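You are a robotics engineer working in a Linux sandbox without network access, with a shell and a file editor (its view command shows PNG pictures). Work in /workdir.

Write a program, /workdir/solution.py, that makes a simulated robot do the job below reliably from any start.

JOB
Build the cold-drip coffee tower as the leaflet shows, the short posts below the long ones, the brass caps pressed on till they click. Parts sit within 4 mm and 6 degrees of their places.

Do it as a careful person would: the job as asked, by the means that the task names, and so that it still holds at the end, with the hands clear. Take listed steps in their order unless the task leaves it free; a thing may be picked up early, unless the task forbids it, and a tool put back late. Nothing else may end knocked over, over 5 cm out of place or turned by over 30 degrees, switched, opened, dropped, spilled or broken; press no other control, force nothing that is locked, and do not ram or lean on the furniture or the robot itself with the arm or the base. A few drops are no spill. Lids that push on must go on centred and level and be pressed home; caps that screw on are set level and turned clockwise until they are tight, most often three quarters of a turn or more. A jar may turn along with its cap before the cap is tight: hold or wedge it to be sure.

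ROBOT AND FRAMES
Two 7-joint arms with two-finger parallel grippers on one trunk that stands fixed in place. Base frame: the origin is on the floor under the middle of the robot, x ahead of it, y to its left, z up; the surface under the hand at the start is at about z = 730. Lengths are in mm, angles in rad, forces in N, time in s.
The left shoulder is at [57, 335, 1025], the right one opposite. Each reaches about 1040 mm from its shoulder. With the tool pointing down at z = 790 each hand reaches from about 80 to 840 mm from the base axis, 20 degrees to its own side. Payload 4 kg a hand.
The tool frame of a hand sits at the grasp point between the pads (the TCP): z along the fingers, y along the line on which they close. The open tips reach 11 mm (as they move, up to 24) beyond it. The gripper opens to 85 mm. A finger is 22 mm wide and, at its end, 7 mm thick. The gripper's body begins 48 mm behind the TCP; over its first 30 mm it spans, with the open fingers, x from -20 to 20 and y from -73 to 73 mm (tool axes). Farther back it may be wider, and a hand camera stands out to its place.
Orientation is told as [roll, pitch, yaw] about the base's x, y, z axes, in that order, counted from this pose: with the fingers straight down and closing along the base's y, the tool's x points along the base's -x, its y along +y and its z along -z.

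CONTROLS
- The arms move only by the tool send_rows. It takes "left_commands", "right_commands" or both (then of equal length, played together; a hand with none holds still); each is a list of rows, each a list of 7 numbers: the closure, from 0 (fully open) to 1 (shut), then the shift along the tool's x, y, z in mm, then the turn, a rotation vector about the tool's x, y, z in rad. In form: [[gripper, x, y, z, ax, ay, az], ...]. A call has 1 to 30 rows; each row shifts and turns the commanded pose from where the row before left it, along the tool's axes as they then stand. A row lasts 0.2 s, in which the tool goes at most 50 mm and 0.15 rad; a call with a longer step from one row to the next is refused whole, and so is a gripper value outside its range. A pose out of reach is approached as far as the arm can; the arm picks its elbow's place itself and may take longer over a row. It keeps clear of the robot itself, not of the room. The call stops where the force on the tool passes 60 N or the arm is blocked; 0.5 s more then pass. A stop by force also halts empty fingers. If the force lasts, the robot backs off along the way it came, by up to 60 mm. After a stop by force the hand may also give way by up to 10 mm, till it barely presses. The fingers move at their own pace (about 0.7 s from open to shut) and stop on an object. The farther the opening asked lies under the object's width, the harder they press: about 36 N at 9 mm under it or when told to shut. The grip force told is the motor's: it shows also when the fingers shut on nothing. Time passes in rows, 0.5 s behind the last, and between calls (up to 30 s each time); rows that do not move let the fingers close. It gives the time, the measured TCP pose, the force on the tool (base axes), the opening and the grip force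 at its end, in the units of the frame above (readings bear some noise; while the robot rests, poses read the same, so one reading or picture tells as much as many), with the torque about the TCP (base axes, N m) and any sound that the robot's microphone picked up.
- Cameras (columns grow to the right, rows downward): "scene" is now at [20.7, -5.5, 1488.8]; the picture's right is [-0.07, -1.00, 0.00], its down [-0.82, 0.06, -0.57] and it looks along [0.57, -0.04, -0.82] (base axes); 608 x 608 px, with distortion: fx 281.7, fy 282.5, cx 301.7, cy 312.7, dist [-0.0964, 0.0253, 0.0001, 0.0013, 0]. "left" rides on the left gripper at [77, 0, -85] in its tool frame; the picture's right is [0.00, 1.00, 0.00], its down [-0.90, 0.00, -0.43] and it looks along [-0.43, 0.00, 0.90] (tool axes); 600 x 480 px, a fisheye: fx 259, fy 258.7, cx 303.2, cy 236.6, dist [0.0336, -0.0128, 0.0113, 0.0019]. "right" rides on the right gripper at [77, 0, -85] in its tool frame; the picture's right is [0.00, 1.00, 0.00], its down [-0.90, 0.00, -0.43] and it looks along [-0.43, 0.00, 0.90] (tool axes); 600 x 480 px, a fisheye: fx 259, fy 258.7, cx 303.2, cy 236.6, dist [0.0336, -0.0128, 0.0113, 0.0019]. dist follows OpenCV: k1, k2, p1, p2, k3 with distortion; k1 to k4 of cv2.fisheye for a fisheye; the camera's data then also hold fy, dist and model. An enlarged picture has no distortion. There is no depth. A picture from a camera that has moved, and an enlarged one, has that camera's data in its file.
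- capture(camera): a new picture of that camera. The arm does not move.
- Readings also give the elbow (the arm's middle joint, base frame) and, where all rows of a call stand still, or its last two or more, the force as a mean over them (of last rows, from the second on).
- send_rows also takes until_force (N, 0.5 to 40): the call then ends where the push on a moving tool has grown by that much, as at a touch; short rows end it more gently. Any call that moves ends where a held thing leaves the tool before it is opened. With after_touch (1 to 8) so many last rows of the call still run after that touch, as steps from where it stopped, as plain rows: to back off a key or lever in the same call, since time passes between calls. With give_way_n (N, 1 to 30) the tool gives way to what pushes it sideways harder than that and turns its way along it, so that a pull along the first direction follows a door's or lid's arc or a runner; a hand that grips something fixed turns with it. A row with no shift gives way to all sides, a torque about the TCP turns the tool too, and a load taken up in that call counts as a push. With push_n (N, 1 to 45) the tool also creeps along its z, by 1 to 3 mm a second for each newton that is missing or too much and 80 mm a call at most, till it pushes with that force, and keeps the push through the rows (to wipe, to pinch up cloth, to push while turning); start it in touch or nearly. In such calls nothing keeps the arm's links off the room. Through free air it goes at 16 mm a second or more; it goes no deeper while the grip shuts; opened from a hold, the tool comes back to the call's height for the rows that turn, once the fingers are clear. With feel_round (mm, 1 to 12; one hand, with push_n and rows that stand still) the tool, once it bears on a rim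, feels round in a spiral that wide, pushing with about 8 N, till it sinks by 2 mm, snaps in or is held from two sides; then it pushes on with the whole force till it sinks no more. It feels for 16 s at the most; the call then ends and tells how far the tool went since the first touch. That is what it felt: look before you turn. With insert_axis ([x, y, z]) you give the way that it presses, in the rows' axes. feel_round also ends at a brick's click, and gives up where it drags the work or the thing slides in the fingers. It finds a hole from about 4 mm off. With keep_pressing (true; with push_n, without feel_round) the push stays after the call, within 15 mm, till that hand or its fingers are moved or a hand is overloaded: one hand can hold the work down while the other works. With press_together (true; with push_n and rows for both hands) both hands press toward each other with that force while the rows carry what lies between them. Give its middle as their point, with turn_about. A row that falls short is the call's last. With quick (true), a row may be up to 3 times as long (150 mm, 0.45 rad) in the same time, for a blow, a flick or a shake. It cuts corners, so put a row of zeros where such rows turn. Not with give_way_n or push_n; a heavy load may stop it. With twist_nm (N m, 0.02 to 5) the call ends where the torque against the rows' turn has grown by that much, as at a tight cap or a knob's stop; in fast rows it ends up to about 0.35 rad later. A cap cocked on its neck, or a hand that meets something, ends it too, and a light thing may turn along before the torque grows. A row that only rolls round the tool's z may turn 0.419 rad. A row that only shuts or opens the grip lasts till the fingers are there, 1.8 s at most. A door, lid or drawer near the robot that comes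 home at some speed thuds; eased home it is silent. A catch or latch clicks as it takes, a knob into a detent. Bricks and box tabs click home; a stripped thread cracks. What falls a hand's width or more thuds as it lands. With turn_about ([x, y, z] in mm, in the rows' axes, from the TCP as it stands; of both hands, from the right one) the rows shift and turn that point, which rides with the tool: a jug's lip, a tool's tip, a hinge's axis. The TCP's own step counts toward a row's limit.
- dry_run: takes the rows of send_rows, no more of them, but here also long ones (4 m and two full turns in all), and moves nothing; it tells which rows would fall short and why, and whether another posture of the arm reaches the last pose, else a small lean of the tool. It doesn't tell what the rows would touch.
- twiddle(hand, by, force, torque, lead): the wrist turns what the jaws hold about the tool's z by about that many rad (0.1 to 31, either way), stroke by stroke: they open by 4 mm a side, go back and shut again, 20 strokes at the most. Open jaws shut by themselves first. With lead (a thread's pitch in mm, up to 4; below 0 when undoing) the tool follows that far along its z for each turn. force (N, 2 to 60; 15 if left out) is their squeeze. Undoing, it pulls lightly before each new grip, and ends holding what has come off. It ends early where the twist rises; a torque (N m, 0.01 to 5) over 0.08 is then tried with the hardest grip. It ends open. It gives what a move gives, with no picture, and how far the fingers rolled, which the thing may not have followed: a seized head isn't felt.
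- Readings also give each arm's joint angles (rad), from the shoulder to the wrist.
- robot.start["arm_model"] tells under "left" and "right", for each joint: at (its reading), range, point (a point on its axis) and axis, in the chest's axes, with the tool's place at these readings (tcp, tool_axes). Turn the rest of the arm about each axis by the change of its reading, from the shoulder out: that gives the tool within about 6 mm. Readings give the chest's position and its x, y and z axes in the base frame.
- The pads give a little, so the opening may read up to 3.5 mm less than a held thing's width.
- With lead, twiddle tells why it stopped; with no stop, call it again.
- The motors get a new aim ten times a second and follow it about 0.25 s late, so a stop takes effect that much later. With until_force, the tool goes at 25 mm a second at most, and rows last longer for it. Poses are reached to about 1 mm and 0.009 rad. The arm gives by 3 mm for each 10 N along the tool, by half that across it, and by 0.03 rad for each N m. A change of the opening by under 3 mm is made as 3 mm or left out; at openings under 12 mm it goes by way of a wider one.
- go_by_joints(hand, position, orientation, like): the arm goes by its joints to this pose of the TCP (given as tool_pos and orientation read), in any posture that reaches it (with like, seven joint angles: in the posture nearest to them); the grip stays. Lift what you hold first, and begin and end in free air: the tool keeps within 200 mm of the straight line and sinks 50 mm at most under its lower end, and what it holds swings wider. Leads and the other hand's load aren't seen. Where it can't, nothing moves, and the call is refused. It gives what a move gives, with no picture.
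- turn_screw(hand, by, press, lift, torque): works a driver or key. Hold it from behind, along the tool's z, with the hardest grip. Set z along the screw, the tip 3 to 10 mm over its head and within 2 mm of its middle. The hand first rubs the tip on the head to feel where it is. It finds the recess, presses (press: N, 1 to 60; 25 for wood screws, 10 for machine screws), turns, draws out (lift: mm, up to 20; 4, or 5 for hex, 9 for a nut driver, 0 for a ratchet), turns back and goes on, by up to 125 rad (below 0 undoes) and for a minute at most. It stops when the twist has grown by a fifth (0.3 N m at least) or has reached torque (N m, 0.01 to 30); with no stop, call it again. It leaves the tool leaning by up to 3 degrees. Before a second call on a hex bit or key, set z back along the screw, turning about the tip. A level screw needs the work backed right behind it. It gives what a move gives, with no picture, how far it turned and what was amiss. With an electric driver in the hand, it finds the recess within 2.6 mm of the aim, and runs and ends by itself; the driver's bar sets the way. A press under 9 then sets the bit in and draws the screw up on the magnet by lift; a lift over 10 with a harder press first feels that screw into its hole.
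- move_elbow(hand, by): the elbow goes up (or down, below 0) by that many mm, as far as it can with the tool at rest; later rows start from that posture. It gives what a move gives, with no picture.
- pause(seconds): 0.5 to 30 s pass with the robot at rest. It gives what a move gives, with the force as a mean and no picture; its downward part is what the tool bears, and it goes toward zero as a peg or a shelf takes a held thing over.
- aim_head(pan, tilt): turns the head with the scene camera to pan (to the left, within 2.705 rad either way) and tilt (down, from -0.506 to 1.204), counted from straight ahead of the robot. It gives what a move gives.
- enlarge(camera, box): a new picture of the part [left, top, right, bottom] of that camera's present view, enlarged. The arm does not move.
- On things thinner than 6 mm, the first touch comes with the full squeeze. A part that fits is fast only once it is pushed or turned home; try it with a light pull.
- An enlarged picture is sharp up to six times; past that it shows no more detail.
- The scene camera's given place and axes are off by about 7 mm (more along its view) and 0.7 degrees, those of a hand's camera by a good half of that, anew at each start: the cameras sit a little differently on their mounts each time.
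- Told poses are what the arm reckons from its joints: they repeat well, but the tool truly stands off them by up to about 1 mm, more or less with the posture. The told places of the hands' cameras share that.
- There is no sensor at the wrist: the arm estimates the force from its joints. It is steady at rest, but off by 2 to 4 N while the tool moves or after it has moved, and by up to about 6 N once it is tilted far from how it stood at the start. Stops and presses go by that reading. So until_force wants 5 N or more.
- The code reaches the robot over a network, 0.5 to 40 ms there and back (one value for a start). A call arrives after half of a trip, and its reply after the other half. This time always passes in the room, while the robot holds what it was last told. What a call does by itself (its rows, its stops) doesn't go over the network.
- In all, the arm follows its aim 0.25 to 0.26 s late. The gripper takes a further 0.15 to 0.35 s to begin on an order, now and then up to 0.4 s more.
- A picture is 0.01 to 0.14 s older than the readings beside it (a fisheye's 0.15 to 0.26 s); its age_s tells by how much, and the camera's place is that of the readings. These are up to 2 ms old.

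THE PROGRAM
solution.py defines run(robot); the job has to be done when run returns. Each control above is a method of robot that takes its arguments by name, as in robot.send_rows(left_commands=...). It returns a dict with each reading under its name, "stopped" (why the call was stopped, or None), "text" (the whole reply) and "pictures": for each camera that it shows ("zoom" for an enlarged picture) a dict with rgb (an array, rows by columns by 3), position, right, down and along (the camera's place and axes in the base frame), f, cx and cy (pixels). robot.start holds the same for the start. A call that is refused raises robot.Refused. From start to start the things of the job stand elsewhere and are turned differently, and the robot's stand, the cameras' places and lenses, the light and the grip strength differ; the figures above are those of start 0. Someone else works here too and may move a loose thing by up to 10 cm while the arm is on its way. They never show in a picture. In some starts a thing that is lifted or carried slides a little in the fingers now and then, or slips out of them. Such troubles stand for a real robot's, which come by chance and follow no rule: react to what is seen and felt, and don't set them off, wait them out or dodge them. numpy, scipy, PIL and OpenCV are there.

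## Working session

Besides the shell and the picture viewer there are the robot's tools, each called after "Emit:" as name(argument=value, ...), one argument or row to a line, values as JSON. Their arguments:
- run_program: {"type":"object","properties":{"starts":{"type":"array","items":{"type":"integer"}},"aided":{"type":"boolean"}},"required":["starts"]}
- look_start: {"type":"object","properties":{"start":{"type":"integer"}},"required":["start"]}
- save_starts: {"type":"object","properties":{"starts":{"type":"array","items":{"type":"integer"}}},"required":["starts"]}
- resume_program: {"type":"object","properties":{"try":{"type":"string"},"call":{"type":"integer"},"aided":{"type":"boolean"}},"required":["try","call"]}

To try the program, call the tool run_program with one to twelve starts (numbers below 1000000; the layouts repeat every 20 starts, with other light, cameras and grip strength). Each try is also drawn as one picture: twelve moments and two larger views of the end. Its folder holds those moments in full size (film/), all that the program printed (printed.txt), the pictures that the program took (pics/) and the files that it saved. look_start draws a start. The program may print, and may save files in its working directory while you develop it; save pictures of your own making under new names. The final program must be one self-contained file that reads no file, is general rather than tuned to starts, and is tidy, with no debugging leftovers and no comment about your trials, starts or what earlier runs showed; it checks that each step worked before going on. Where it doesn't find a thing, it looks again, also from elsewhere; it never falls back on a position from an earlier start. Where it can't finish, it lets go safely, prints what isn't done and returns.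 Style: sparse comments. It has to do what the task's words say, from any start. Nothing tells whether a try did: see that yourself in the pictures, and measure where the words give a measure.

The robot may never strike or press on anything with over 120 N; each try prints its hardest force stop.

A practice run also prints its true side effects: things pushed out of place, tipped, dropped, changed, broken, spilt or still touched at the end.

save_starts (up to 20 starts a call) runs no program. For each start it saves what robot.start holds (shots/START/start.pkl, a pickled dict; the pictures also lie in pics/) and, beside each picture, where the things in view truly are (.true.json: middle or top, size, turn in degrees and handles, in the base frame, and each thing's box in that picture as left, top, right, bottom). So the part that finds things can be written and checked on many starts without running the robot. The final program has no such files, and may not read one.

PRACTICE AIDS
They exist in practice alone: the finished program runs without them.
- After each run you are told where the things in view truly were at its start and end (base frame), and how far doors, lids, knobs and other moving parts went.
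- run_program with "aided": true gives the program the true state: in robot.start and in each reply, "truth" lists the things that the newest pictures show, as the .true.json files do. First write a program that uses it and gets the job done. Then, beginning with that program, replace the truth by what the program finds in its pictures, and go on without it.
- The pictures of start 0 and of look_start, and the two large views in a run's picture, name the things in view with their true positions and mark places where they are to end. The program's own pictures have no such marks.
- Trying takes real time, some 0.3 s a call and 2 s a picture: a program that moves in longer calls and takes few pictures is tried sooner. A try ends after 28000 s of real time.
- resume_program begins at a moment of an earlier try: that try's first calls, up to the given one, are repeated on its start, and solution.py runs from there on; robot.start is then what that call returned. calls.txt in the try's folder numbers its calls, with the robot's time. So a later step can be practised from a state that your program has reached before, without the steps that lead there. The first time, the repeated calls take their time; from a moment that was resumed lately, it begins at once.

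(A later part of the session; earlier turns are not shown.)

View /workdir/my/a.png

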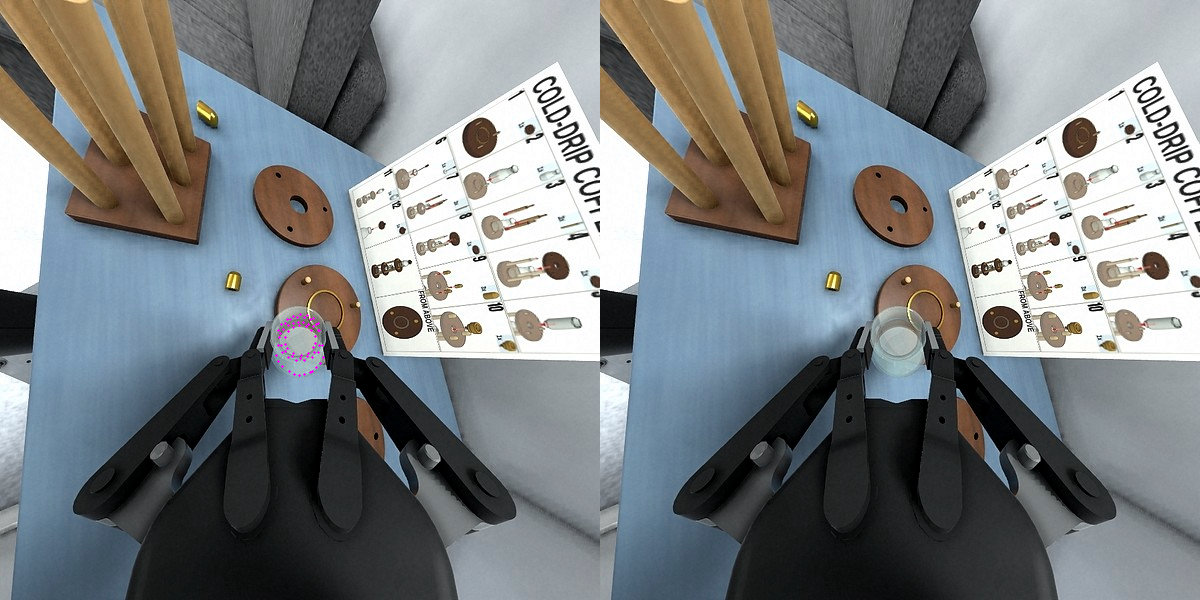

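```bash
cd /workdir && cat src/2_arm.py && sed -n 1,120p src/7_planning.py
```

```text
# ---------------------------------------------------------------- the arms' shape

JOINT_LIMITS = np.array([[-3.05, -2.19, -3.05, 0.04, -3.05, -2.04, -3.05],
                         [3.05, 2.19, 3.05, 2.53, 3.05, 2.04, 3.05]])
JOINT_OFFSETS = np.array([[60, 330, 896.4], [0, 5.4, 128.4], [0, 6.4, 210.4], [0, -6.4, 210.4],
                          [0, -6.4, 208.4], [0, -0.3, 105.9], [0, 0, 167.5]])
UPPER_ARM, FOREARM, HAND = 420.8, 314.3, 309.55
TOOL_IN_FLANGE = np.diag([-1.0, -1.0, 1.0])
FULL_GAP = 85.2


def forward(side, q):
    """The tool's pose and the joints' places; side is 1 for the left arm, -1 for the right."""
    axes, place, joints = np.eye(3), np.zeros(q.shape[:-1] + (3,)), []
    for i, offset in enumerate(JOINT_OFFSETS * [1, side, 1]):
        place = place + axes @ offset
        joints.append(place)
        axes = axes @ (turn(1, q[..., i]) if i % 2 else turn(2, (side if i else -side) * q[..., i]))
    return pose(place + 142.05 * axes[..., 2], axes @ TOOL_IN_FLANGE), np.stack(joints, -2)


def backward(side, tool, swivel, wrist_sign):
    """Joint angles for tool poses, the elbow swivelled outward from upright; NaN out of reach."""
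    shoulder = np.array([59, side * 335, 1024.8])
    swivel = np.asarray(swivel)[..., None]
    wrist = tool[..., :3, 3] - HAND * tool[..., :3, 2]
    with np.errstate(invalid='ignore'):
        for _ in range(3):
            span = np.linalg.norm(wrist - shoulder, axis=-1, keepdims=True)
            out = (wrist - shoulder) / span
            top = unit(UP - out[..., 2:] * out)
            along = (UPPER_ARM ** 2 - FOREARM ** 2 + span ** 2) / (2 * span)
            off = np.cos(swivel) * top + np.sin(swivel) * side * np.cross(top, out)
            upper = along * out + np.sqrt(UPPER_ARM ** 2 - along ** 2) * off
            a, b = np.arctan2(upper[..., 1], upper[..., 0]), np.arccos(upper[..., 2] / UPPER_ARM)
            axes = turn(2, a) @ turn(1, b)
            fore = np.einsum('...ji,...j->...i', axes, wrist - shoulder - upper)
            c, d = np.arctan2(fore[..., 1], fore[..., 0]), np.arccos(fore[..., 2] / FOREARM)
            m = np.swapaxes(axes @ turn(2, c) @ turn(1, d), -1, -2) @ tool[..., :3, :3] @ TOOL_IN_FLANGE
            s = wrist_sign
            q = np.stack([-side * a, b, side * c, d, side * np.arctan2(s * m[..., 1, 2], s * m[..., 0, 2]),
                          s * np.arccos(m[..., 2, 2]), side * np.arctan2(s * m[..., 2, 1], -s * m[..., 2, 0])], -1)
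            wrist = wrist + tool[..., :3, 3] - forward(side, q)[0][..., :3, 3]
    return q


def awkwardness(q):
    """A cost that grows toward joint limits and singular postures; infinite at them."""
    room = np.concatenate([np.minimum(q - JOINT_LIMITS[0], JOINT_LIMITS[1] - q),
                           q[..., 3:4] - 0.3, np.abs(q[..., 5:6]) - 0.1, q[..., 1:2] + 0.05], -1)
    cost = (np.maximum(0, 1 - room / 0.4) ** 2).sum(-1) * 6
    return np.where((room > 0.08).all(-1), cost, np.inf)


def tip_reach(gap):
    """How far the finger tips stand beyond the TCP."""
    return np.sqrt(57.15 ** 2 - (gap / 2 - 5.2) ** 2) - 32.6


def finger_balls(gap):
    """Balls (x, y, z, radius) in the tool frame that fill the fingers; the pads come first."""
    half, tip = gap / 2, tip_reach(gap)
    one = [(x, half + 3.3, tip - z, 3.4) for x in (-7.7, 0, 7.7) for z in (3.4, 11, 19, 27, 35)]
    one += [(x, half + 10, tip - z, 4) for x in (-3.5, 3.5) for z in (11, 22, 33)]
    one += [(x, half + y, tip - z, 8) for x in (-11, 11) for y, z in ((8, 45), (23, 48))]
    knee = np.array([half + 23, tip - 48]), np.array([56 + gap * 0.11, -64 - gap * 0.27])
    root = np.array([half + 8, tip - 45]), np.array([13, -80])
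    for a, b in (knee, root):
        one += [(x, *(a + t * (b - a)), 9) for x in (-10, 10) for t in (0.33, 0.66, 1)]
    one = np.array(one)
    return np.stack([one, one * [1, -1, 1, 1]], 1).reshape(-1, 4)


PAD_BALLS = 30
BODY_BALLS = np.array(
    [(0, y, -67, 21) for y in (-12, 12)] + [(0, y, -88, 22) for y in (-24, 0, 24)]
    + [(x, y, -112, 18) for x in (-14, 14) for y in (-16, 16)]
    + [(-40, y, z, 19) for y in (-10, 10) for z in (-97, -112)]
    + [(85, 0, -99, 22), (58, 0, -112, 9)] + [(60, y, -154, 20) for y in (-30, 0, 30)]
    + [(0, 0, z, 42) for z in (-135, -165, -195, -225)] + [(0, 0, -260, 52), (0, 0, -310, 64)], float)


def hand_balls(gap, load=None):
    return np.vstack([finger_balls(gap), BODY_BALLS] + ([] if load is None else [load]))


def moved_balls(frame, balls):
    return np.c_[carry(frame, balls[:, :3]), balls[:, 3]]


def link_balls(joints):
    shoulder, elbow, wrist = (joints[..., i:i + 1, :] for i in (1, 3, 5))
    t = np.linspace(0.2, 1, 5)[:, None]
    places = np.concatenate([shoulder + t * (elbow - shoulder), elbow + t[:-1] * (wrist - elbow)], -2)
    return places, np.array([54, 54, 54, 58, 64, 54, 50, 50, 54.0])


class Obstacles:
    """Boxes, cylinders (each a pose and sizes) and balls that a moving arm keeps clear of."""

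    def __init__(self, boxes=(), cylinders=(), balls=np.zeros((0, 4))):
        self.boxes, self.cylinders, self.balls = list(boxes), list(cylinders), balls

    def distance(self, points, reach=145):
        shape, points = points.shape[:-1], points.reshape(-1, 3).astype(np.float32)
        best = np.full(len(points), reach, np.float32)
        for frame, half in self.boxes:
            over = np.abs(carry(inverse(frame).astype(np.float32), points)) - np.float32(half)
            best = np.minimum(best, np.linalg.norm(np.maximum(over, 0), axis=1) + np.minimum(over.max(1), 0))
        for frame, radius, low, high in self.cylinders:
            middle = frame[:3, 3] + frame[:3, 2] * (low + high) / 2
            offset = points - middle.astype(np.float32)
            square = np.einsum('ij,ij->i', offset, offset)
            near = np.flatnonzero(square < (np.hypot(radius, (high - low) / 2) + reach) ** 2)
            z = offset[near] @ frame[:3, 2]
            side, end = np.sqrt(np.maximum(square[near] - z * z, 0)) - radius, np.abs(z) - (high - low) / 2
            gap = np.hypot(np.maximum(side, 0), np.maximum(end, 0)) + np.minimum(np.maximum(side, end), 0)
            best[near] = np.minimum(best[near], gap)
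        for ball in self.balls.astype(np.float32):
            offset = points - ball[:3]
            best = np.minimum(best, np.sqrt(np.einsum('ij,ij->i', offset, offset)) - ball[3])
        return best.reshape(shape)

    def hand_clearance(self, tools, balls):
        return (self.distance(carry(tools, balls[:, :3])) - balls[:, 3]).min(-1)

    def link_clearance(self, joints):
        places, radii = link_balls(joints)
        return (self.distance(places) - radii).min(-1)

    def clearance(self, side, q, balls):
        tools, joints = forward(side, q)
        return np.minimum(self.hand_clearance(tools, balls), self.link_clearance(joints))


class Passage:
    """Judges straight joint moves between two postures; near these, it asks for little more room than they have."""
    SWEEP = np.array([70, 70, 50, 50, 30, 30, 10])

    def __init__(self, side, ends, balls, obstacles):
        self.side, self.ends, self.balls, self.obstacles = side, ends, balls, obstacles
        self.end_room, self.end_places = obstacles.clearance(side, ends, balls), self.places(ends)

    def places(self, q):
        return forward(self.side, q)[0][:, :3, 3]

    def steps(self, a, b):
        return np.linspace(a, b, int(np.abs(b - a) @ self.SWEEP) + 3)

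    def allows(self, q, margin):
        away = np.linalg.norm(self.places(q)[:, None] - self.end_places, axis=-1)
        needed = np.minimum(margin, (self.end_room - 1.5 + margin / 170 * away).min(-1))
        return self.obstacles.clearance(self.side, q, self.balls) >= needed

    def is_free(self, a, b, margin):
        q = self.steps(a, b)
        return all(self.allows(q[k::4], margin).all() for k in range(min(4, len(q))))

    def reach(self, a, b, margin):
        """How far a move gets; it ends well short of what stops it."""
        q = self.steps(a, b)
        for k in range(0, len(q), 16):
            free = self.allows(q[k:k + 16], margin)
            if not free.all():
                return q[int(0.7 * (k + free.argmin()))]
        return b

    def shortest(self, extra, margin, laden):
        """The best route by way of some extra postures, or None; a load is kept low and on a short way."""
        nodes = np.vstack([self.ends, extra[self.allows(extra, margin)]])
        cost = np.abs(nodes[:, None] - nodes).max(-1) + 0.1 * np.abs(nodes[:, None] - nodes).sum(-1) + 0.3
        places = self.places(nodes)
        cost += laden * (0.004 * np.maximum(places[:, 2] - self.end_places[:, 2].max(), 0)
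                         + 0.004 * np.linalg.norm(places[:, None] - places, axis=-1))
        heap, done = [(0.0, 0.0, [0])], set()
        while heap:
            _, spent, path = heapq.heappop(heap)
            last = path[-1]
            if last in done or (len(path) > 1 and not self.is_free(nodes[path[-2]], nodes[last], margin)):
                continue
            if last == 1:
                return list(nodes[path])
            done.add(last)
            for k in set(range(len(nodes))) - done:
                heapq.heappush(heap, (spent + cost[last, k] + cost[k, 1], spent + cost[last, k], path + [k]))

    def explore(self, targets, margin):
        """A route from two trees that grow from the ends toward the targets and each other, or None."""
        trees = [[[end]] for end in self.ends]

        def grow(tree, target):
            path = tree[np.argmin(np.abs([path[-1] - target for path in tree]) @ self.SWEEP)]
            tip = self.reach(path[-1], target, margin)
            if np.abs(tip - path[-1]).max() > 0.02:
                path = path + [tip]
                tree.append(path)
            return path

        for k, target in enumerate(targets):
            first = grow(trees[k % 2], target)
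            second = grow(trees[1 - k % 2], first[-1])
            if np.allclose(first[-1], second[-1]):
                return second + first[-2::-1] if k % 2 else first + second[-2::-1]


def find_route(side, start, goal, balls, obstacles, rest, laden):
    """Postures from start to goal whose straight joint moves keep clear of the obstacles."""
    passage, rng = Passage(side, np.array([start, goal]), balls, obstacles), np.random.default_rng(0)

    def scatter(count, spread):
        blend = start + rng.random((count, 1)) * (goal - start)
        lifted = blend + rng.random((count, 1)) * (rest - blend) * [0.3, 1, 0.3, 0.5, 0, 0.3, 0]
        q = np.clip(lifted + rng.normal(0, spread, (count, 7)) * rng.random((count, 1)) ** 0.5, *(JOINT_LIMITS * 0.97))
        q[:, 3] = np.clip(q[:, 3], 0.4, 2.3)
        return q

    def tightened(route, margin):
        along = np.vstack([np.linspace(a, b, 12, endpoint=False) for a, b in zip(route, route[1:])])
        some = np.vstack([rng.choice(along, 50), rng.choice(route[1:-1], 70)])
        pull, blend = 0.7 * rng.random((120, 1)), start + rng.random((120, 1)) * (goal - start)
        some += pull * (blend - some) + rng.normal(0, 0.06, some.shape)
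        return passage.shortest(np.vstack([along[4::4], some]), margin, laden) or route

    if passage.is_free(start, goal, 25):
        return [start, goal]
    for margin, count in ((25, 150), (20, 200)):
        if route := passage.shortest(scatter(count, 0.15), margin, laden):
            return tightened(route, margin) if laden and len(route) > 2 else route
    for margin in (20, 12, 6):
        if route := passage.explore(scatter(600, 0.7), margin):
            return tightened(route, margin) if len(route) > 2 else route
    raise Trouble('no clear way for the arm')


def short_legs(side, a, b):
    """Splits a joint move till the tool stays near the straight line of each leg."""
    places = forward(side, np.linspace(a, b, 15))[0][:, :3, 3]
    sag = min(places[0, 2], places[-1, 2]) - places[:, 2].min()
    if sag < 25 and np.linalg.norm(places - np.linspace(places[0], places[-1], 15), axis=1).max() < 100:
        return [b]
    return short_legs(side, a, (a + b) / 2) + short_legs(side, (a + b) / 2, b)


# ---------------------------------------------------------------- choosing a grasp

@dataclass(eq=False)
class Grip:
    width: float
    height: float           # of the grasp point on the part's axis
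    depth: float            # how far the finger tips reach past that point
    leans: tuple            # angles in degrees between the fingers and the axis
    spare: float = 7        # room on each side of the open fingers
    offset: float = 0       # of the grasp point to the side of the axis
    cost: float = 0
    twist: float = 0        # about the fingers; a quarter turn has them close on the part's ends

    @property
    def opening(self):
        return min(self.width + 2 * self.spare, FULL_GAP)

    def tool(self, lean, spin):
        """The tool's pose in the part's frame."""
        return pose([0, self.offset, self.height], leaning(0, np.radians(lean), spin + self.twist)) \
            @ pose([0, 0, self.depth - tip_reach(self.width)])


GRIPS = {
    SHORT_POST: [Grip(20, 82, 14, (20, 30, 40, 60, 75)), Grip(20, 75, 5, (70, 60), cost=8)],
    LONG_POST: [Grip(20, 118, 14, (20, 30, 40, 60, 75)), Grip(20, 105, 5, (70, 60), cost=8)],
    CARAFE: [Grip(68, 24, 10, (55, 65, 45)), Grip(47.5, 80, 10, (30, 20, 45, 60, 90), cost=5)],
    CYLINDER: [Grip(54, 70, 14, (35, 25, 45, 60, 75))],
    FILTER: [Grip(14, 78, 7, (20, 10, 30, 45), spare=6), Grip(14, 78, 2, (60, 75), spare=6, cost=12)],
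    VALVE: [Grip(52, 42, 6, (25, 35, 15, 45), spare=6), Grip(52, 46, 5, (60,), spare=6, cost=8)],
    FLASK: [Grip(71, 56, 10, (60, 70, 80)), Grip(43, 108, 6, (35, 45, 25, 60), cost=5)],
    STOPPER: [Grip(14, 25, 4.5, (30, 20, 40), spare=6), Grip(50, 12, 5, (45, 60, 75), cost=8)],
    CAP: [Grip(19, 16.5, 5, (70, 80, 60), spare=6)],
    SHELF: [Grip(68, 1 + 11 * np.sin(np.radians(lean)), 0, (lean,), spare=9, offset=offset, cost=lean / 5)
            for lean in (0, 6, 12, 18, 24, 30) for offset in (-51, 51)],
}
# Where else the fingers can close on a part that only has to be moved on the table: widths and heights.
WAISTS = {
    SHORT_POST: [(20, h) for h in (12, 35, 60, 88)], LONG_POST: [(20, h) for h in (12, 45, 75, 100, 128)],
    CARAFE: [(68, 14), (68, 24), (47.5, 80)], CYLINDER: [(54, h) for h in (25, 50, 75)],
    FILTER: [(14, 78), (46, 2)], VALVE: [(52, 37), (52, 43), (38, 25)], FLASK: [(71, 46), (71, 58), (43, 106)],
    STOPPER: [(50, 11), (14, 25), (37, 2)], CAP: [(19, h) for h in (2, 9, 15, 21)], SHELF: [],
}
END_GRIPS = {CAP: [Grip(26.5, 13.2, depth, (90,), offset=offset, cost=10 + abs(offset), twist=np.pi / 2)
                   for depth in (5, 2.5) for offset in (0, -6, 6)]}
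SPINS = np.arange(24) * np.pi / 12
LOOK_BACK, LEAVE_BACK, LIFT, HOVER = 80.0, 60.0, 60.0, 22.0
DETOUR_COST = 12


def fits_round(shape, grip, lean):
    """Whether the hand can come in and close so without meeting the part elsewhere."""
    tools = np.array([grip.tool(lean, spin) for spin in (0, np.pi)])
    way_in = np.concatenate([backed(tools, distance) for distance in (0, 15, 30, 45)])
    return shape.solid.hand_clearance(way_in, hand_balls(grip.opening)).min() > 1.5 \
        and shape.solid.hand_clearance(tools, hand_balls(grip.width)).min() > -1.5


@cache
def grips_for(shape, final):
    """The grips that put a part on the tower, or else all that can move it."""
    grips = GRIPS[shape] + ([] if final else END_GRIPS.get(shape, []))
    for width, height in () if final else WAISTS[shape]:
        for depth, cost in ((3 + width / 9, 5), (1, 11)):
            grip = Grip(width, height, depth, (), cost=cost + abs(height - shape.height / 2) / 12)
            grips += [replace(grip, leans=(lean,)) for lean in range(15, 180, 15) if fits_round(shape, grip, lean)]
    return grips + [replace(grip, spare=3, cost=grip.cost + 10) for grip in grips if not shape.flat]


@dataclass
class Seat:
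    """Where a part is to go: its pose there, how deep it goes in, and the parts that take it."""
    frame: np.ndarray
    depth: float
    takers: list
    mouth: np.ndarray       # points on the rims or pins that it has to meet
    cost: float = 0

    def holds(self, part, slack):
        return np.linalg.norm((part.frame - self.frame)[:3, 3]) < slack and part.frame[2, 2] > 0.99


@dataclass
class Plan:
    cost: float
    taking_cost: float
    arm: Arm
    grip: Grip
    on_part: np.ndarray     # the tool's pose in the part's frame
    posture: np.ndarray     # for the look before the grasp
    seat: Seat = None


def backed(tool, distance):
    return tool @ pose([0, 0, -distance])


def crowding(obstacles, paths, balls, least=2.0):
    """A cost for how near the hand comes to things along each path."""
    room = obstacles.hand_clearance(paths, balls).min(-1)
    return np.where(room > least, 12 * np.maximum(0, 1 - room / 22) ** 2, np.inf)


def path_costs(arm, paths, balls, obstacles, allowed=True):
    """The cost and first posture for each path of tool poses."""
    cost, q = np.where(allowed, np.zeros(len(paths)), np.inf), np.zeros((len(paths), 7))
    some = np.flatnonzero(cost < np.inf)
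    if len(some):
        cost[some], postures = arm.postures(paths[some][:, [0, len(paths[0]) // 2, -1]], obstacles)
        q[some], some = postures[:, 0], some[cost[some] < np.inf]
    if len(some):
        cost[some] += crowding(obstacles, paths[some], balls)
    return cost, q


def clears_table(tools, grip):
    half = grip.opening / 2 + 6
    tips = np.array([(x, y, tip_reach(grip.width)) for x in (-11, 11) for y in (-half, half)])
    rest = hand_balls(grip.opening)[PAD_BALLS:]
    return (carry(tools, tips)[..., 2].min(-1) > TABLE_Z + 0.6) \
```

```bash
cd /workdir && sed -n 120,260p src/7_planning.py; cat src/1_geometry.py | sed -n 1,113p
```

```text
    return (carry(tools, tips)[..., 2].min(-1) > TABLE_Z + 0.6) \
        & ((carry(tools, rest[:, :3])[..., 2] - rest[:, 3]).min(-1) > TABLE_Z + 5)


def lifted(arm, part, grip, tools):
    """Where the hand takes a part first: straight up, or back as well if it lies under something."""
    up = raised(tools, LIFT)
    if not is_lying(part.frame) or not up.size:
        return up
    room = arm.obstacles(part, top=False).hand_clearance(np.stack([(tools + up) / 2, up]), hand_balls(grip.opening))
    return np.where(room.min(0)[..., None, None] > 6, up, raised(backed(tools, LIFT), 12))


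def taking(arm, part, grip, on_part):
    """Costs and first postures for taking a part with the tool at these poses on it."""
    tools = part.frame @ on_part
    allowed, out = clears_table(tools, grip), tools.copy()
    out[allowed] = lifted(arm, part, grip, tools[allowed])
    paths = np.stack([backed(tools, LOOK_BACK), backed(tools, LOOK_BACK / 3), tools, (2 * tools + out) / 3, out], 1)
    return path_costs(arm, paths, hand_balls(grip.opening), arm.obstacles(part, top=False), allowed)


def placing(arm, part, grip, hold, seat):
    """Costs, first postures and the part's spins for all ways to set a part so held on its seat."""
    spins = SPINS[::8] if part.shape is SHELF else SPINS
    tools = seat.frame @ spun(spins) @ inverse(hold)
    paths = np.stack([raised(tools, seat.depth + HOVER), raised(tools, seat.depth / 2), tools,
                      backed(tools, LEAVE_BACK / 3), backed(tools, LEAVE_BACK)], 1)
    obstacles = arm.obstacles(part, *[taker for taker, _ in seat.takers if taker.shape is not BASE], top=False)
    return *path_costs(arm, paths, hand_balls(grip.opening), obstacles, clears_table(raised(tools, 2), grip)), spins


def ways_to_take(arms, part, final, attempt=0):
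    """Plans without a seat, the best one for each grip; failed attempts shuffle their costs."""
    plans, rng = [], np.random.default_rng(attempt)
    spins = (np.pi,) if part.shape is CAP and final else (np.pi, 0)
    for arm, grip in product(arms, grips_for(part.shape, final)):
        across = max(0, -arm.side * part.frame[1, 3]) / 60
        for (rank, lean), spin in product(enumerate(grip.leans), spins):
            on_part = spun(SPINS) @ grip.tool(lean, spin)
            first, q = taking(arm, part, grip, on_part)
            cost = first + grip.cost + rank + across + 6 * (spin == 0) + 3 * attempt * rng.random(len(SPINS))
            alike = [np.arange(k, len(SPINS), 8) for k in range(8)] if part.shape is SHELF else [np.arange(len(SPINS))]
            for k in [some[cost[some].argmin()] for some in alike if cost[some].min() < np.inf]:
                plans.append(Plan(cost[k], first[k], arm, grip, on_part[k], q[k]))
    return plans


def best_plan(ways, part, seats, limit=np.inf):
    """The cheapest way to take a part and set it on one of the seats, if there is one under the limit."""
    best = None
    for way, seat in sorted(product(ways, seats), key=lambda pair: pair[0].cost + pair[1].cost):
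        if way.cost + seat.cost + 2 > limit:
            break
        cost = way.cost + seat.cost + placing(way.arm, part, way.grip, inverse(way.on_part), seat)[0].min()
        if cost < limit:
            best, limit = replace(way, cost=cost, seat=seat), cost
    return best


def table_seat(frame, cost=0):
    return Seat(frame, 34, [], frame[None, :3, 3], cost)


def spare_seats(room, part):
    """Roomy spots on the table for a part, best standing, or else with its top toward the robot."""
    frame, (deep, wide) = room.table
    grid = product(np.arange(80 - deep, -40, 20), np.arange(130 - wide, wide - 80, 20), [0])
    spots = carry(frame, np.array(list(grid)))
    space = room.obstacles(part, top=False).distance(spots + 15 * UP) - part.shape.radius
    worth = np.minimum(space, 80) - np.abs(spots[:, 0] - 540) / 10 - np.abs(np.abs(spots[:, 1]) - 230) / 15 \
        + np.minimum(np.linalg.norm(spots - room.base.frame[:3, 3], axis=1), 260) / 5
    best = [np.where(side * spots[:, 1] > 0, worth, -999).argmax() for side in (1, -1)]
    best = sorted([k for k in best if space[k] > 15], key=lambda k: -worth[k])
    rests = resting_poses(part.shape)[part.shape is CAP:]
    rests += [tipped(part.shape, 1.45)] if part.shape in (VALVE, STOPPER) else []
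    return [table_seat(shifted(spun(np.pi + yaw) @ rest, spots[k]), 4 * tilt_of(rest) + 4 * abs(yaw) + rank)
            for rest in rests[:1 if part.shape.flat else None] for yaw in ((0, 1.4, -1.4) if is_lying(rest) else (0,))
            for rank, k in enumerate(best)]


def onward_cost(arms, part, spare, seat):
    """What it would cost to bring a part from a spare seat to its own."""
    frame, part.frame = part.frame, spare.frame
    plan = best_plan(ways_to_take(arms, part, True), part, [seat])
    part.frame = frame
    return plan.cost if plan else 60 + 20 * tilt_of(spare.frame) + 200 * (np.abs(frame - spare.frame).max() < 25)


def plan_move(arms, part, seat, attempt=0):
    """The best way to bring a part to its seat, or else, or if it has none, to a spare one."""
    plan = seat and best_plan(ways_to_take(arms, part, True, attempt), part, [seat])
    if not plan or plan.cost > DETOUR_COST + 18:
        ways, spares = ways_to_take(arms, part, False, attempt), spare_seats(arms[0].room, part)
        for spare in spares if ways and seat else ():
            spare.cost += DETOUR_COST + onward_cost(arms, part, spare, seat)
        plan = best_plan(ways, part, spares, plan.cost if plan else np.inf) or plan
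    if not plan:
        raise Cornered(f'no hand can take the {part.shape.name} there')
    return plan


def blocking(arms, part, seat):
    """The loose neighbour that has to go before a cornered part can be taken."""
    loose = [p for p in arms[0].room.standing(part)
             if p.shape is not BASE and not p.built and np.linalg.norm(p.middle - part.middle) < 110 + p.shape.size]
    loose.sort(key=lambda p: np.linalg.norm(p.middle - part.middle) - p.shape.size)
    try:
        for neighbour in loose[:4]:
            neighbour.lost = True
            with suppress(Cornered):
                plan_move(arms, part, seat)
                return neighbour
    finally:
        for neighbour in loose:
            neighbour.lost = False
    raise Cornered(f'no hand can take the {part.shape.name} there')


def peeking(arm, goal, seat, posture):
    """A tool pose near the one over the seat from which the camera sees the seat past the held part."""
    over, radius = raised(goal, seat.depth + HOVER) @ inverse(arm.hold), arm.load.shape.radius
    shifts = np.array([turn(2, way) @ [far * (radius + 12), 0, high] for way in SPINS[::2]
                       for far in (0.4, 0.8, 1.3, 1.8) for high in (0, 40)])
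    tools, balls, obstacles = shifted(over, shifts), arm.balls(), arm.obstacles()
    eyes = (tools @ arm.mount)[:, :3, 3]
    seen = np.array([in_sight(eye, seat.mouth, moved_balls(tool, balls)).mean() for eye, tool in zip(eyes, tools)])
    paths = np.stack([tools, shifted(over, shifts / 2)], 1)
    cost, q = arm.postures(paths, obstacles, near=posture)
    cost += crowding(obstacles, paths, balls, least=5) / 2 + np.linalg.norm(shifts, axis=1) / 15 - 25 * seen
    return (tools[cost.argmin()], q[cost.argmin(), 0]) if cost.min() < np.inf else (over, posture)


"""Builds the cold-drip coffee tower. Lengths are in mm, angles in rad, forces in N."""
import heapq
import re
import time
from contextlib import suppress
from dataclasses import dataclass, field, replace
from functools import cache, partial
from itertools import product

import cv2
import numpy as np
from scipy.optimize import least_squares
from scipy.spatial.transform import Rotation

UP = np.array([0.0, 0.0, 1.0])
FINGERS_DOWN = np.diag([-1.0, 1.0, -1.0])
TABLE_Z = 730.0
THIRD = 2 * np.pi / 3


class Trouble(Exception):
    """A step did not work."""


class Refusal(Trouble):
    """The robot would not take a call."""


class Cornered(Trouble):
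    """No hand can get at a part."""


# ---------------------------------------------------------------- geometry

def unit(v):
    return v / np.maximum(np.linalg.norm(v, axis=-1, keepdims=True), 1e-9)


def turn(axis, angle):
    """Rotation matrices about coordinate axis 0, 1 or 2."""
    angle = np.asarray(angle, float)
    i, j = (axis + 1) % 3, (axis + 2) % 3
    m = np.zeros(angle.shape + (3, 3))
    m[..., axis, axis] = 1
    m[..., i, i] = m[..., j, j] = np.cos(angle)
    m[..., j, i] = np.sin(angle)
    m[..., i, j] = -np.sin(angle)
    return m


def pose(place=(0, 0, 0), axes=np.eye(3)):
    place, axes = np.asarray(place, float), np.asarray(axes, float)
    m = np.zeros(np.broadcast_shapes(place.shape[:-1], axes.shape[:-2]) + (4, 4))
    m[..., :3, :3], m[..., :3, 3], m[..., 3, 3] = axes, place, 1
    return m


def spun(angle):
    return pose(axes=turn(2, angle))


def shifted(frame, by):
    return pose(by) @ frame


def raised(frame, height):
    return shifted(frame, np.multiply.outer(height, UP))


def nudge(step):
    """The pose for three shifts and a rotation vector."""
    return pose(step[:3], Rotation.from_rotvec(step[3:6]).as_matrix())


def inverse(frame):
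    return np.linalg.inv(frame)


def carry(frame, points):
    return points @ np.swapaxes(frame[..., :3, :3], -1, -2) + frame[..., None, :3, 3]


def rotation_between(a, b):
    return Rotation.from_matrix(a[:3, :3].T @ b[:3, :3]).as_rotvec()


def yaw_of(frame):
    return np.arctan2(frame[1, 0], frame[0, 0])


def turned_like(frame, other):
    """Of the three poses of a plate that look alike, the one nearest to another."""
    return frame @ spun(THIRD * np.round(yaw_of(inverse(frame) @ other) / THIRD))


def tilt_of(frame):
    return np.arccos(np.clip(frame[..., 2, 2], -1, 1))


def is_lying(frame):
    return abs(frame[2, 2]) < 0.95


def apart(a, b):
    """Level distance of two poses."""
    return np.linalg.norm(a[:2, 3] - b[:2, 3])


def leaning(heading, lean, spin=np.pi):
    """Tool axes with the fingers leaning toward heading; a spin of pi has the camera on top."""
    return turn(2, heading) @ turn(1, -np.asarray(lean)) @ FINGERS_DOWN @ turn(2, spin)
```

```bash
cd /workdir && cat runs/0[23]*/log.txt 2>/dev/null | grep -F "[12]" | awk '{s=($0 ~ /STOP/)?"stop":"free"; c[s]++} END{for(k in c) print k, c[k]}'; cat runs/0[23]*/log.txt | grep -F "[12]" | grep -v STOP | shuf -n 12 | cut -c1-170; cat runs/0[23]*/log.txt | grep -F "[12]" | grep STOP | shuf -n 5 | cut -c1-220; cat ed.py; cat src/3_seeing.py
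```

```text
free 863
stop 139
  #209 t442 r rows6 [-12.7  -0.1  18. ] [12] at [647.9  -2.2 926. ] F [-2. -1.  8.] gap 54.0 g36  
  #77 t185 l rows4 [-7.1  0.1 12.1] [12] at [496.1   7.1 839.4] F [-2.  1.  8.] gap 46.0 g30  
  #96 t212 l rows8 [-9.5  0.1 26.3] [12] at [700.3 -46.5 841.7] F [-3.  2.  8.] gap 19.2 g44  
  #516 t1153 r rows6 [-19.   0.  11.] [12] at [ 535.8   -6.  1076.4] F [-0. -0. 10.] gap 71.3 g30  
  #151 t331 l rows8 [-9.5  0.  26.3] [12] at [497.7 -58.1 841.1] F [-2.  4. 10.] gap 19.1 g30  
  #100 t217 l rows8 [-9.5  0.2 26.3] [12] at [655.7  23.3 841.8] F [-2.  1.  9.] gap 19.2 g48  
  #170 t357 r rows10 [ 0.1 -0.2 38. ] [12] at [640.7 -42.5 868.3] F [-3. -1.  8.] gap 68.0 g41  
  #456 t942 l rows7 [-24.3   0.4   9.1] [12] at [ 704.1  -27.6 1040. ] F [-2.  4.  7.] gap 18.4 g43  
  #118 t258 l rows8 [-9.5  0.  26.4] [12] at [604.7  56.8 841.4] F [-1.  2. 11.] gap 19.9 g34  
  #452 t940 r rows11 [-17.5  -0.1  38.2] [12] at [ 486.7   -1.2 1037.3] F [-1. -0.  7.] gap 51.6 g29  
  #450 t934 l rows7 [-24.4   0.2   9. ] [12] at [ 594.5  -87.7 1037.8] F [-1.  0. 10.] gap 18.7 g45  
  #370 t742 l rows7 [-9.  -0.2 24.4] [12] at [612.2  62.  989.8] F [-2.  0.  7.] gap 19.2 g31  
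  #350 t659 r rows10 [-11.6  -0.2  36.2] [12] at [ 641.5   14.8 1057.3] F [ 0. -1. -2.] gap 65.5 g42 STOP the force on the tool changed by as much as was asked; the commanded p 
  #562 t1147 l rows7 [-24.4  -0.2   9. ] [12] at [ 462.3   76.6 1037.9] F [-3. -1.  3.] gap 18.9 g38 STOP the force on the tool changed by as much as was asked; the commanded p 
  #417 t841 l rows7 [-24.4  -0.    9. ] [12] at [ 450.3  -34.8 1038.5] F [ 2. -0. -1.] gap 18.8 g43 STOP the force on the tool changed by as much as was asked; the commanded p 
  #281 t574 l rows7 [-8.9 -0.2 24.4] [12] at [454.1  55.1 989.5] F [-0.  0.  1.] gap 20.0 g30 STOP the force on the tool changed by as much as was asked; the commanded p 
  #648 t1276 r rows12 [-21.1  11.6  36.9] [12] at [ 533.4 -277.3  770.1] F [3. 0. 1.] gap 69.6 g47 STOP the force on the tool changed by as much as was asked; the commanded p 
def edit(p,pairs):
    s=open(p).read()
    for a,b in pairs:
        if isinstance(a,tuple):
            i=s.index(a[0]);j=s.index(a[1],i) if a[1] else len(s);s=s[:i]+b+s[j:]
        else:
            assert a in s,(p,a);s=s.replace(a,b)
    open(p,'w').write(s)
# ---------------------------------------------------------------- pictures

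class View:
    """A picture and its camera; fix is the calibrated step from the told pose to the true one."""

    def __init__(self, picture, fix, balls=np.zeros((0, 4))):
        self.picture, self.balls = picture, balls
        axes = Rotation.from_matrix(np.array([picture[k] for k in ('right', 'down', 'along')]).T).as_matrix()
        self.told = pose(picture['position'], axes)
        self.frame = self.told @ nudge(fix)
        self.image = cv2.GaussianBlur(np.sqrt(picture['rgb'].astype(np.float32) + 8) * 20, (0, 0), 0.7)
        column = cv2.blur(self.image, (1, 7))
        slope = np.linalg.norm(column[:, 2:] - column[:, :-2], axis=2)
        self.grain = np.median(slope[picture['rgb'][:, 1:-1].max(2) >= np.median(picture['rgb'])]) + 0.1

    @property
    def eye(self):
        return self.frame[:3, 3]

    def project(self, points):
        p = self.picture
        x, y, z = np.moveaxis((points - self.eye) @ self.frame[:3, :3], -1, 0)
        if p.get('model') == 'fisheye':
            off = np.hypot(x, y) + 1e-9
            angle = np.minimum(np.arctan2(off, z), 1.5)
            scale = angle * np.polyval([*p['dist'][::-1], 1], angle ** 2) / off
            x, y = x * scale, y * scale
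        else:
            x, y = x / np.maximum(z, 1e-3), y / np.maximum(z, 1e-3)
            if 'dist' in p:
                k1, k2, p1, p2, k3 = p['dist']
                r = x * x + y * y
                s = np.polyval([k3, k2, k1, 1], r)
                x, y = x * s + 2 * p1 * x * y + p2 * (r + 2 * x * x), y * s + p1 * (r + 2 * y * y) + 2 * p2 * x * y
        return np.stack([p['f'] * x + p['cx'], p.get('fy', p['f']) * y + p['cy']], -1)

    def shows(self, pixels, border=3):
        height, width = self.image.shape[:2]
        inside = ((pixels > border) & (pixels < [width - 1 - border, height - 1 - border])).all(-1)
        if self.picture.get('model') == 'fisheye':
            inside &= np.linalg.norm(pixels - [self.picture['cx'], self.picture['cy']], axis=-1) < 295 - border
        return inside

    def scale(self, point):
        """Pixels to the millimetre at a point."""
        return self.picture['f'] / max((point - self.eye) @ self.frame[:3, 2], 0.6 * np.linalg.norm(point - self.eye))


def in_sight(eye, points, balls):
    """Which points the balls do not hide."""
    rays = points - eye
    length = np.linalg.norm(rays, axis=1, keepdims=True)
    centres, radii = balls[:, :3] - eye, balls[:, 3] + 2.2
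    along = np.clip(rays / length @ centres.T, 0, length)
    miss = (centres ** 2).sum(1) - 2 * along * (rays / length @ centres.T) + along ** 2
    return ~((miss < radii ** 2) & (np.linalg.norm(centres, axis=1) > radii + 5)).any(1)


def sample(image, pixels):
    """Bilinear samples for a two-dimensional array of pixel places."""
    pixels = np.clip(pixels, -50, 5000).astype(np.float32)
    return cv2.remap(image, pixels[..., 0], pixels[..., 1], cv2.INTER_LINEAR, borderMode=cv2.BORDER_REPLICATE)


def stitch(pictures):
    """Joins enlargements from one camera pose into one picture."""
    f = np.mean([p['f'] for p in pictures])
    spans = np.array([(np.array([[0, 0], p['rgb'].shape[1::-1]]) - [p['cx'], p['cy']]) * f / p['f'] for p in pictures])
    low = spans[:, 0].min(0)
    size = tuple((spans[:, 1].max(0) - low).astype(int))
    total, weight = np.zeros((*size[::-1], 3), np.float32), np.zeros(size[::-1], np.float32)
    for p, span in zip(pictures, spans):
        warp = np.c_[np.eye(2) * f / p['f'], span[0] - low]
        cover = cv2.warpAffine(np.ones(p['rgb'].shape[:2], np.float32), warp, size) > 0.999
        total[cover] += cv2.warpAffine(p['rgb'].astype(np.float32), warp, size)[cover]
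        weight += cover
    return dict(pictures[0], rgb=total / np.maximum(weight, 1)[..., None], f=f, cx=-low[0], cy=-low[1])


def log_colours(rgb):
    """Red and blue against green, and brightness, as logarithms."""
    r, g, b = np.moveaxis(np.log(np.asarray(rgb, np.float32) + 6), -1, 0)
    return np.stack([r - g, b - g, g], -1)
```

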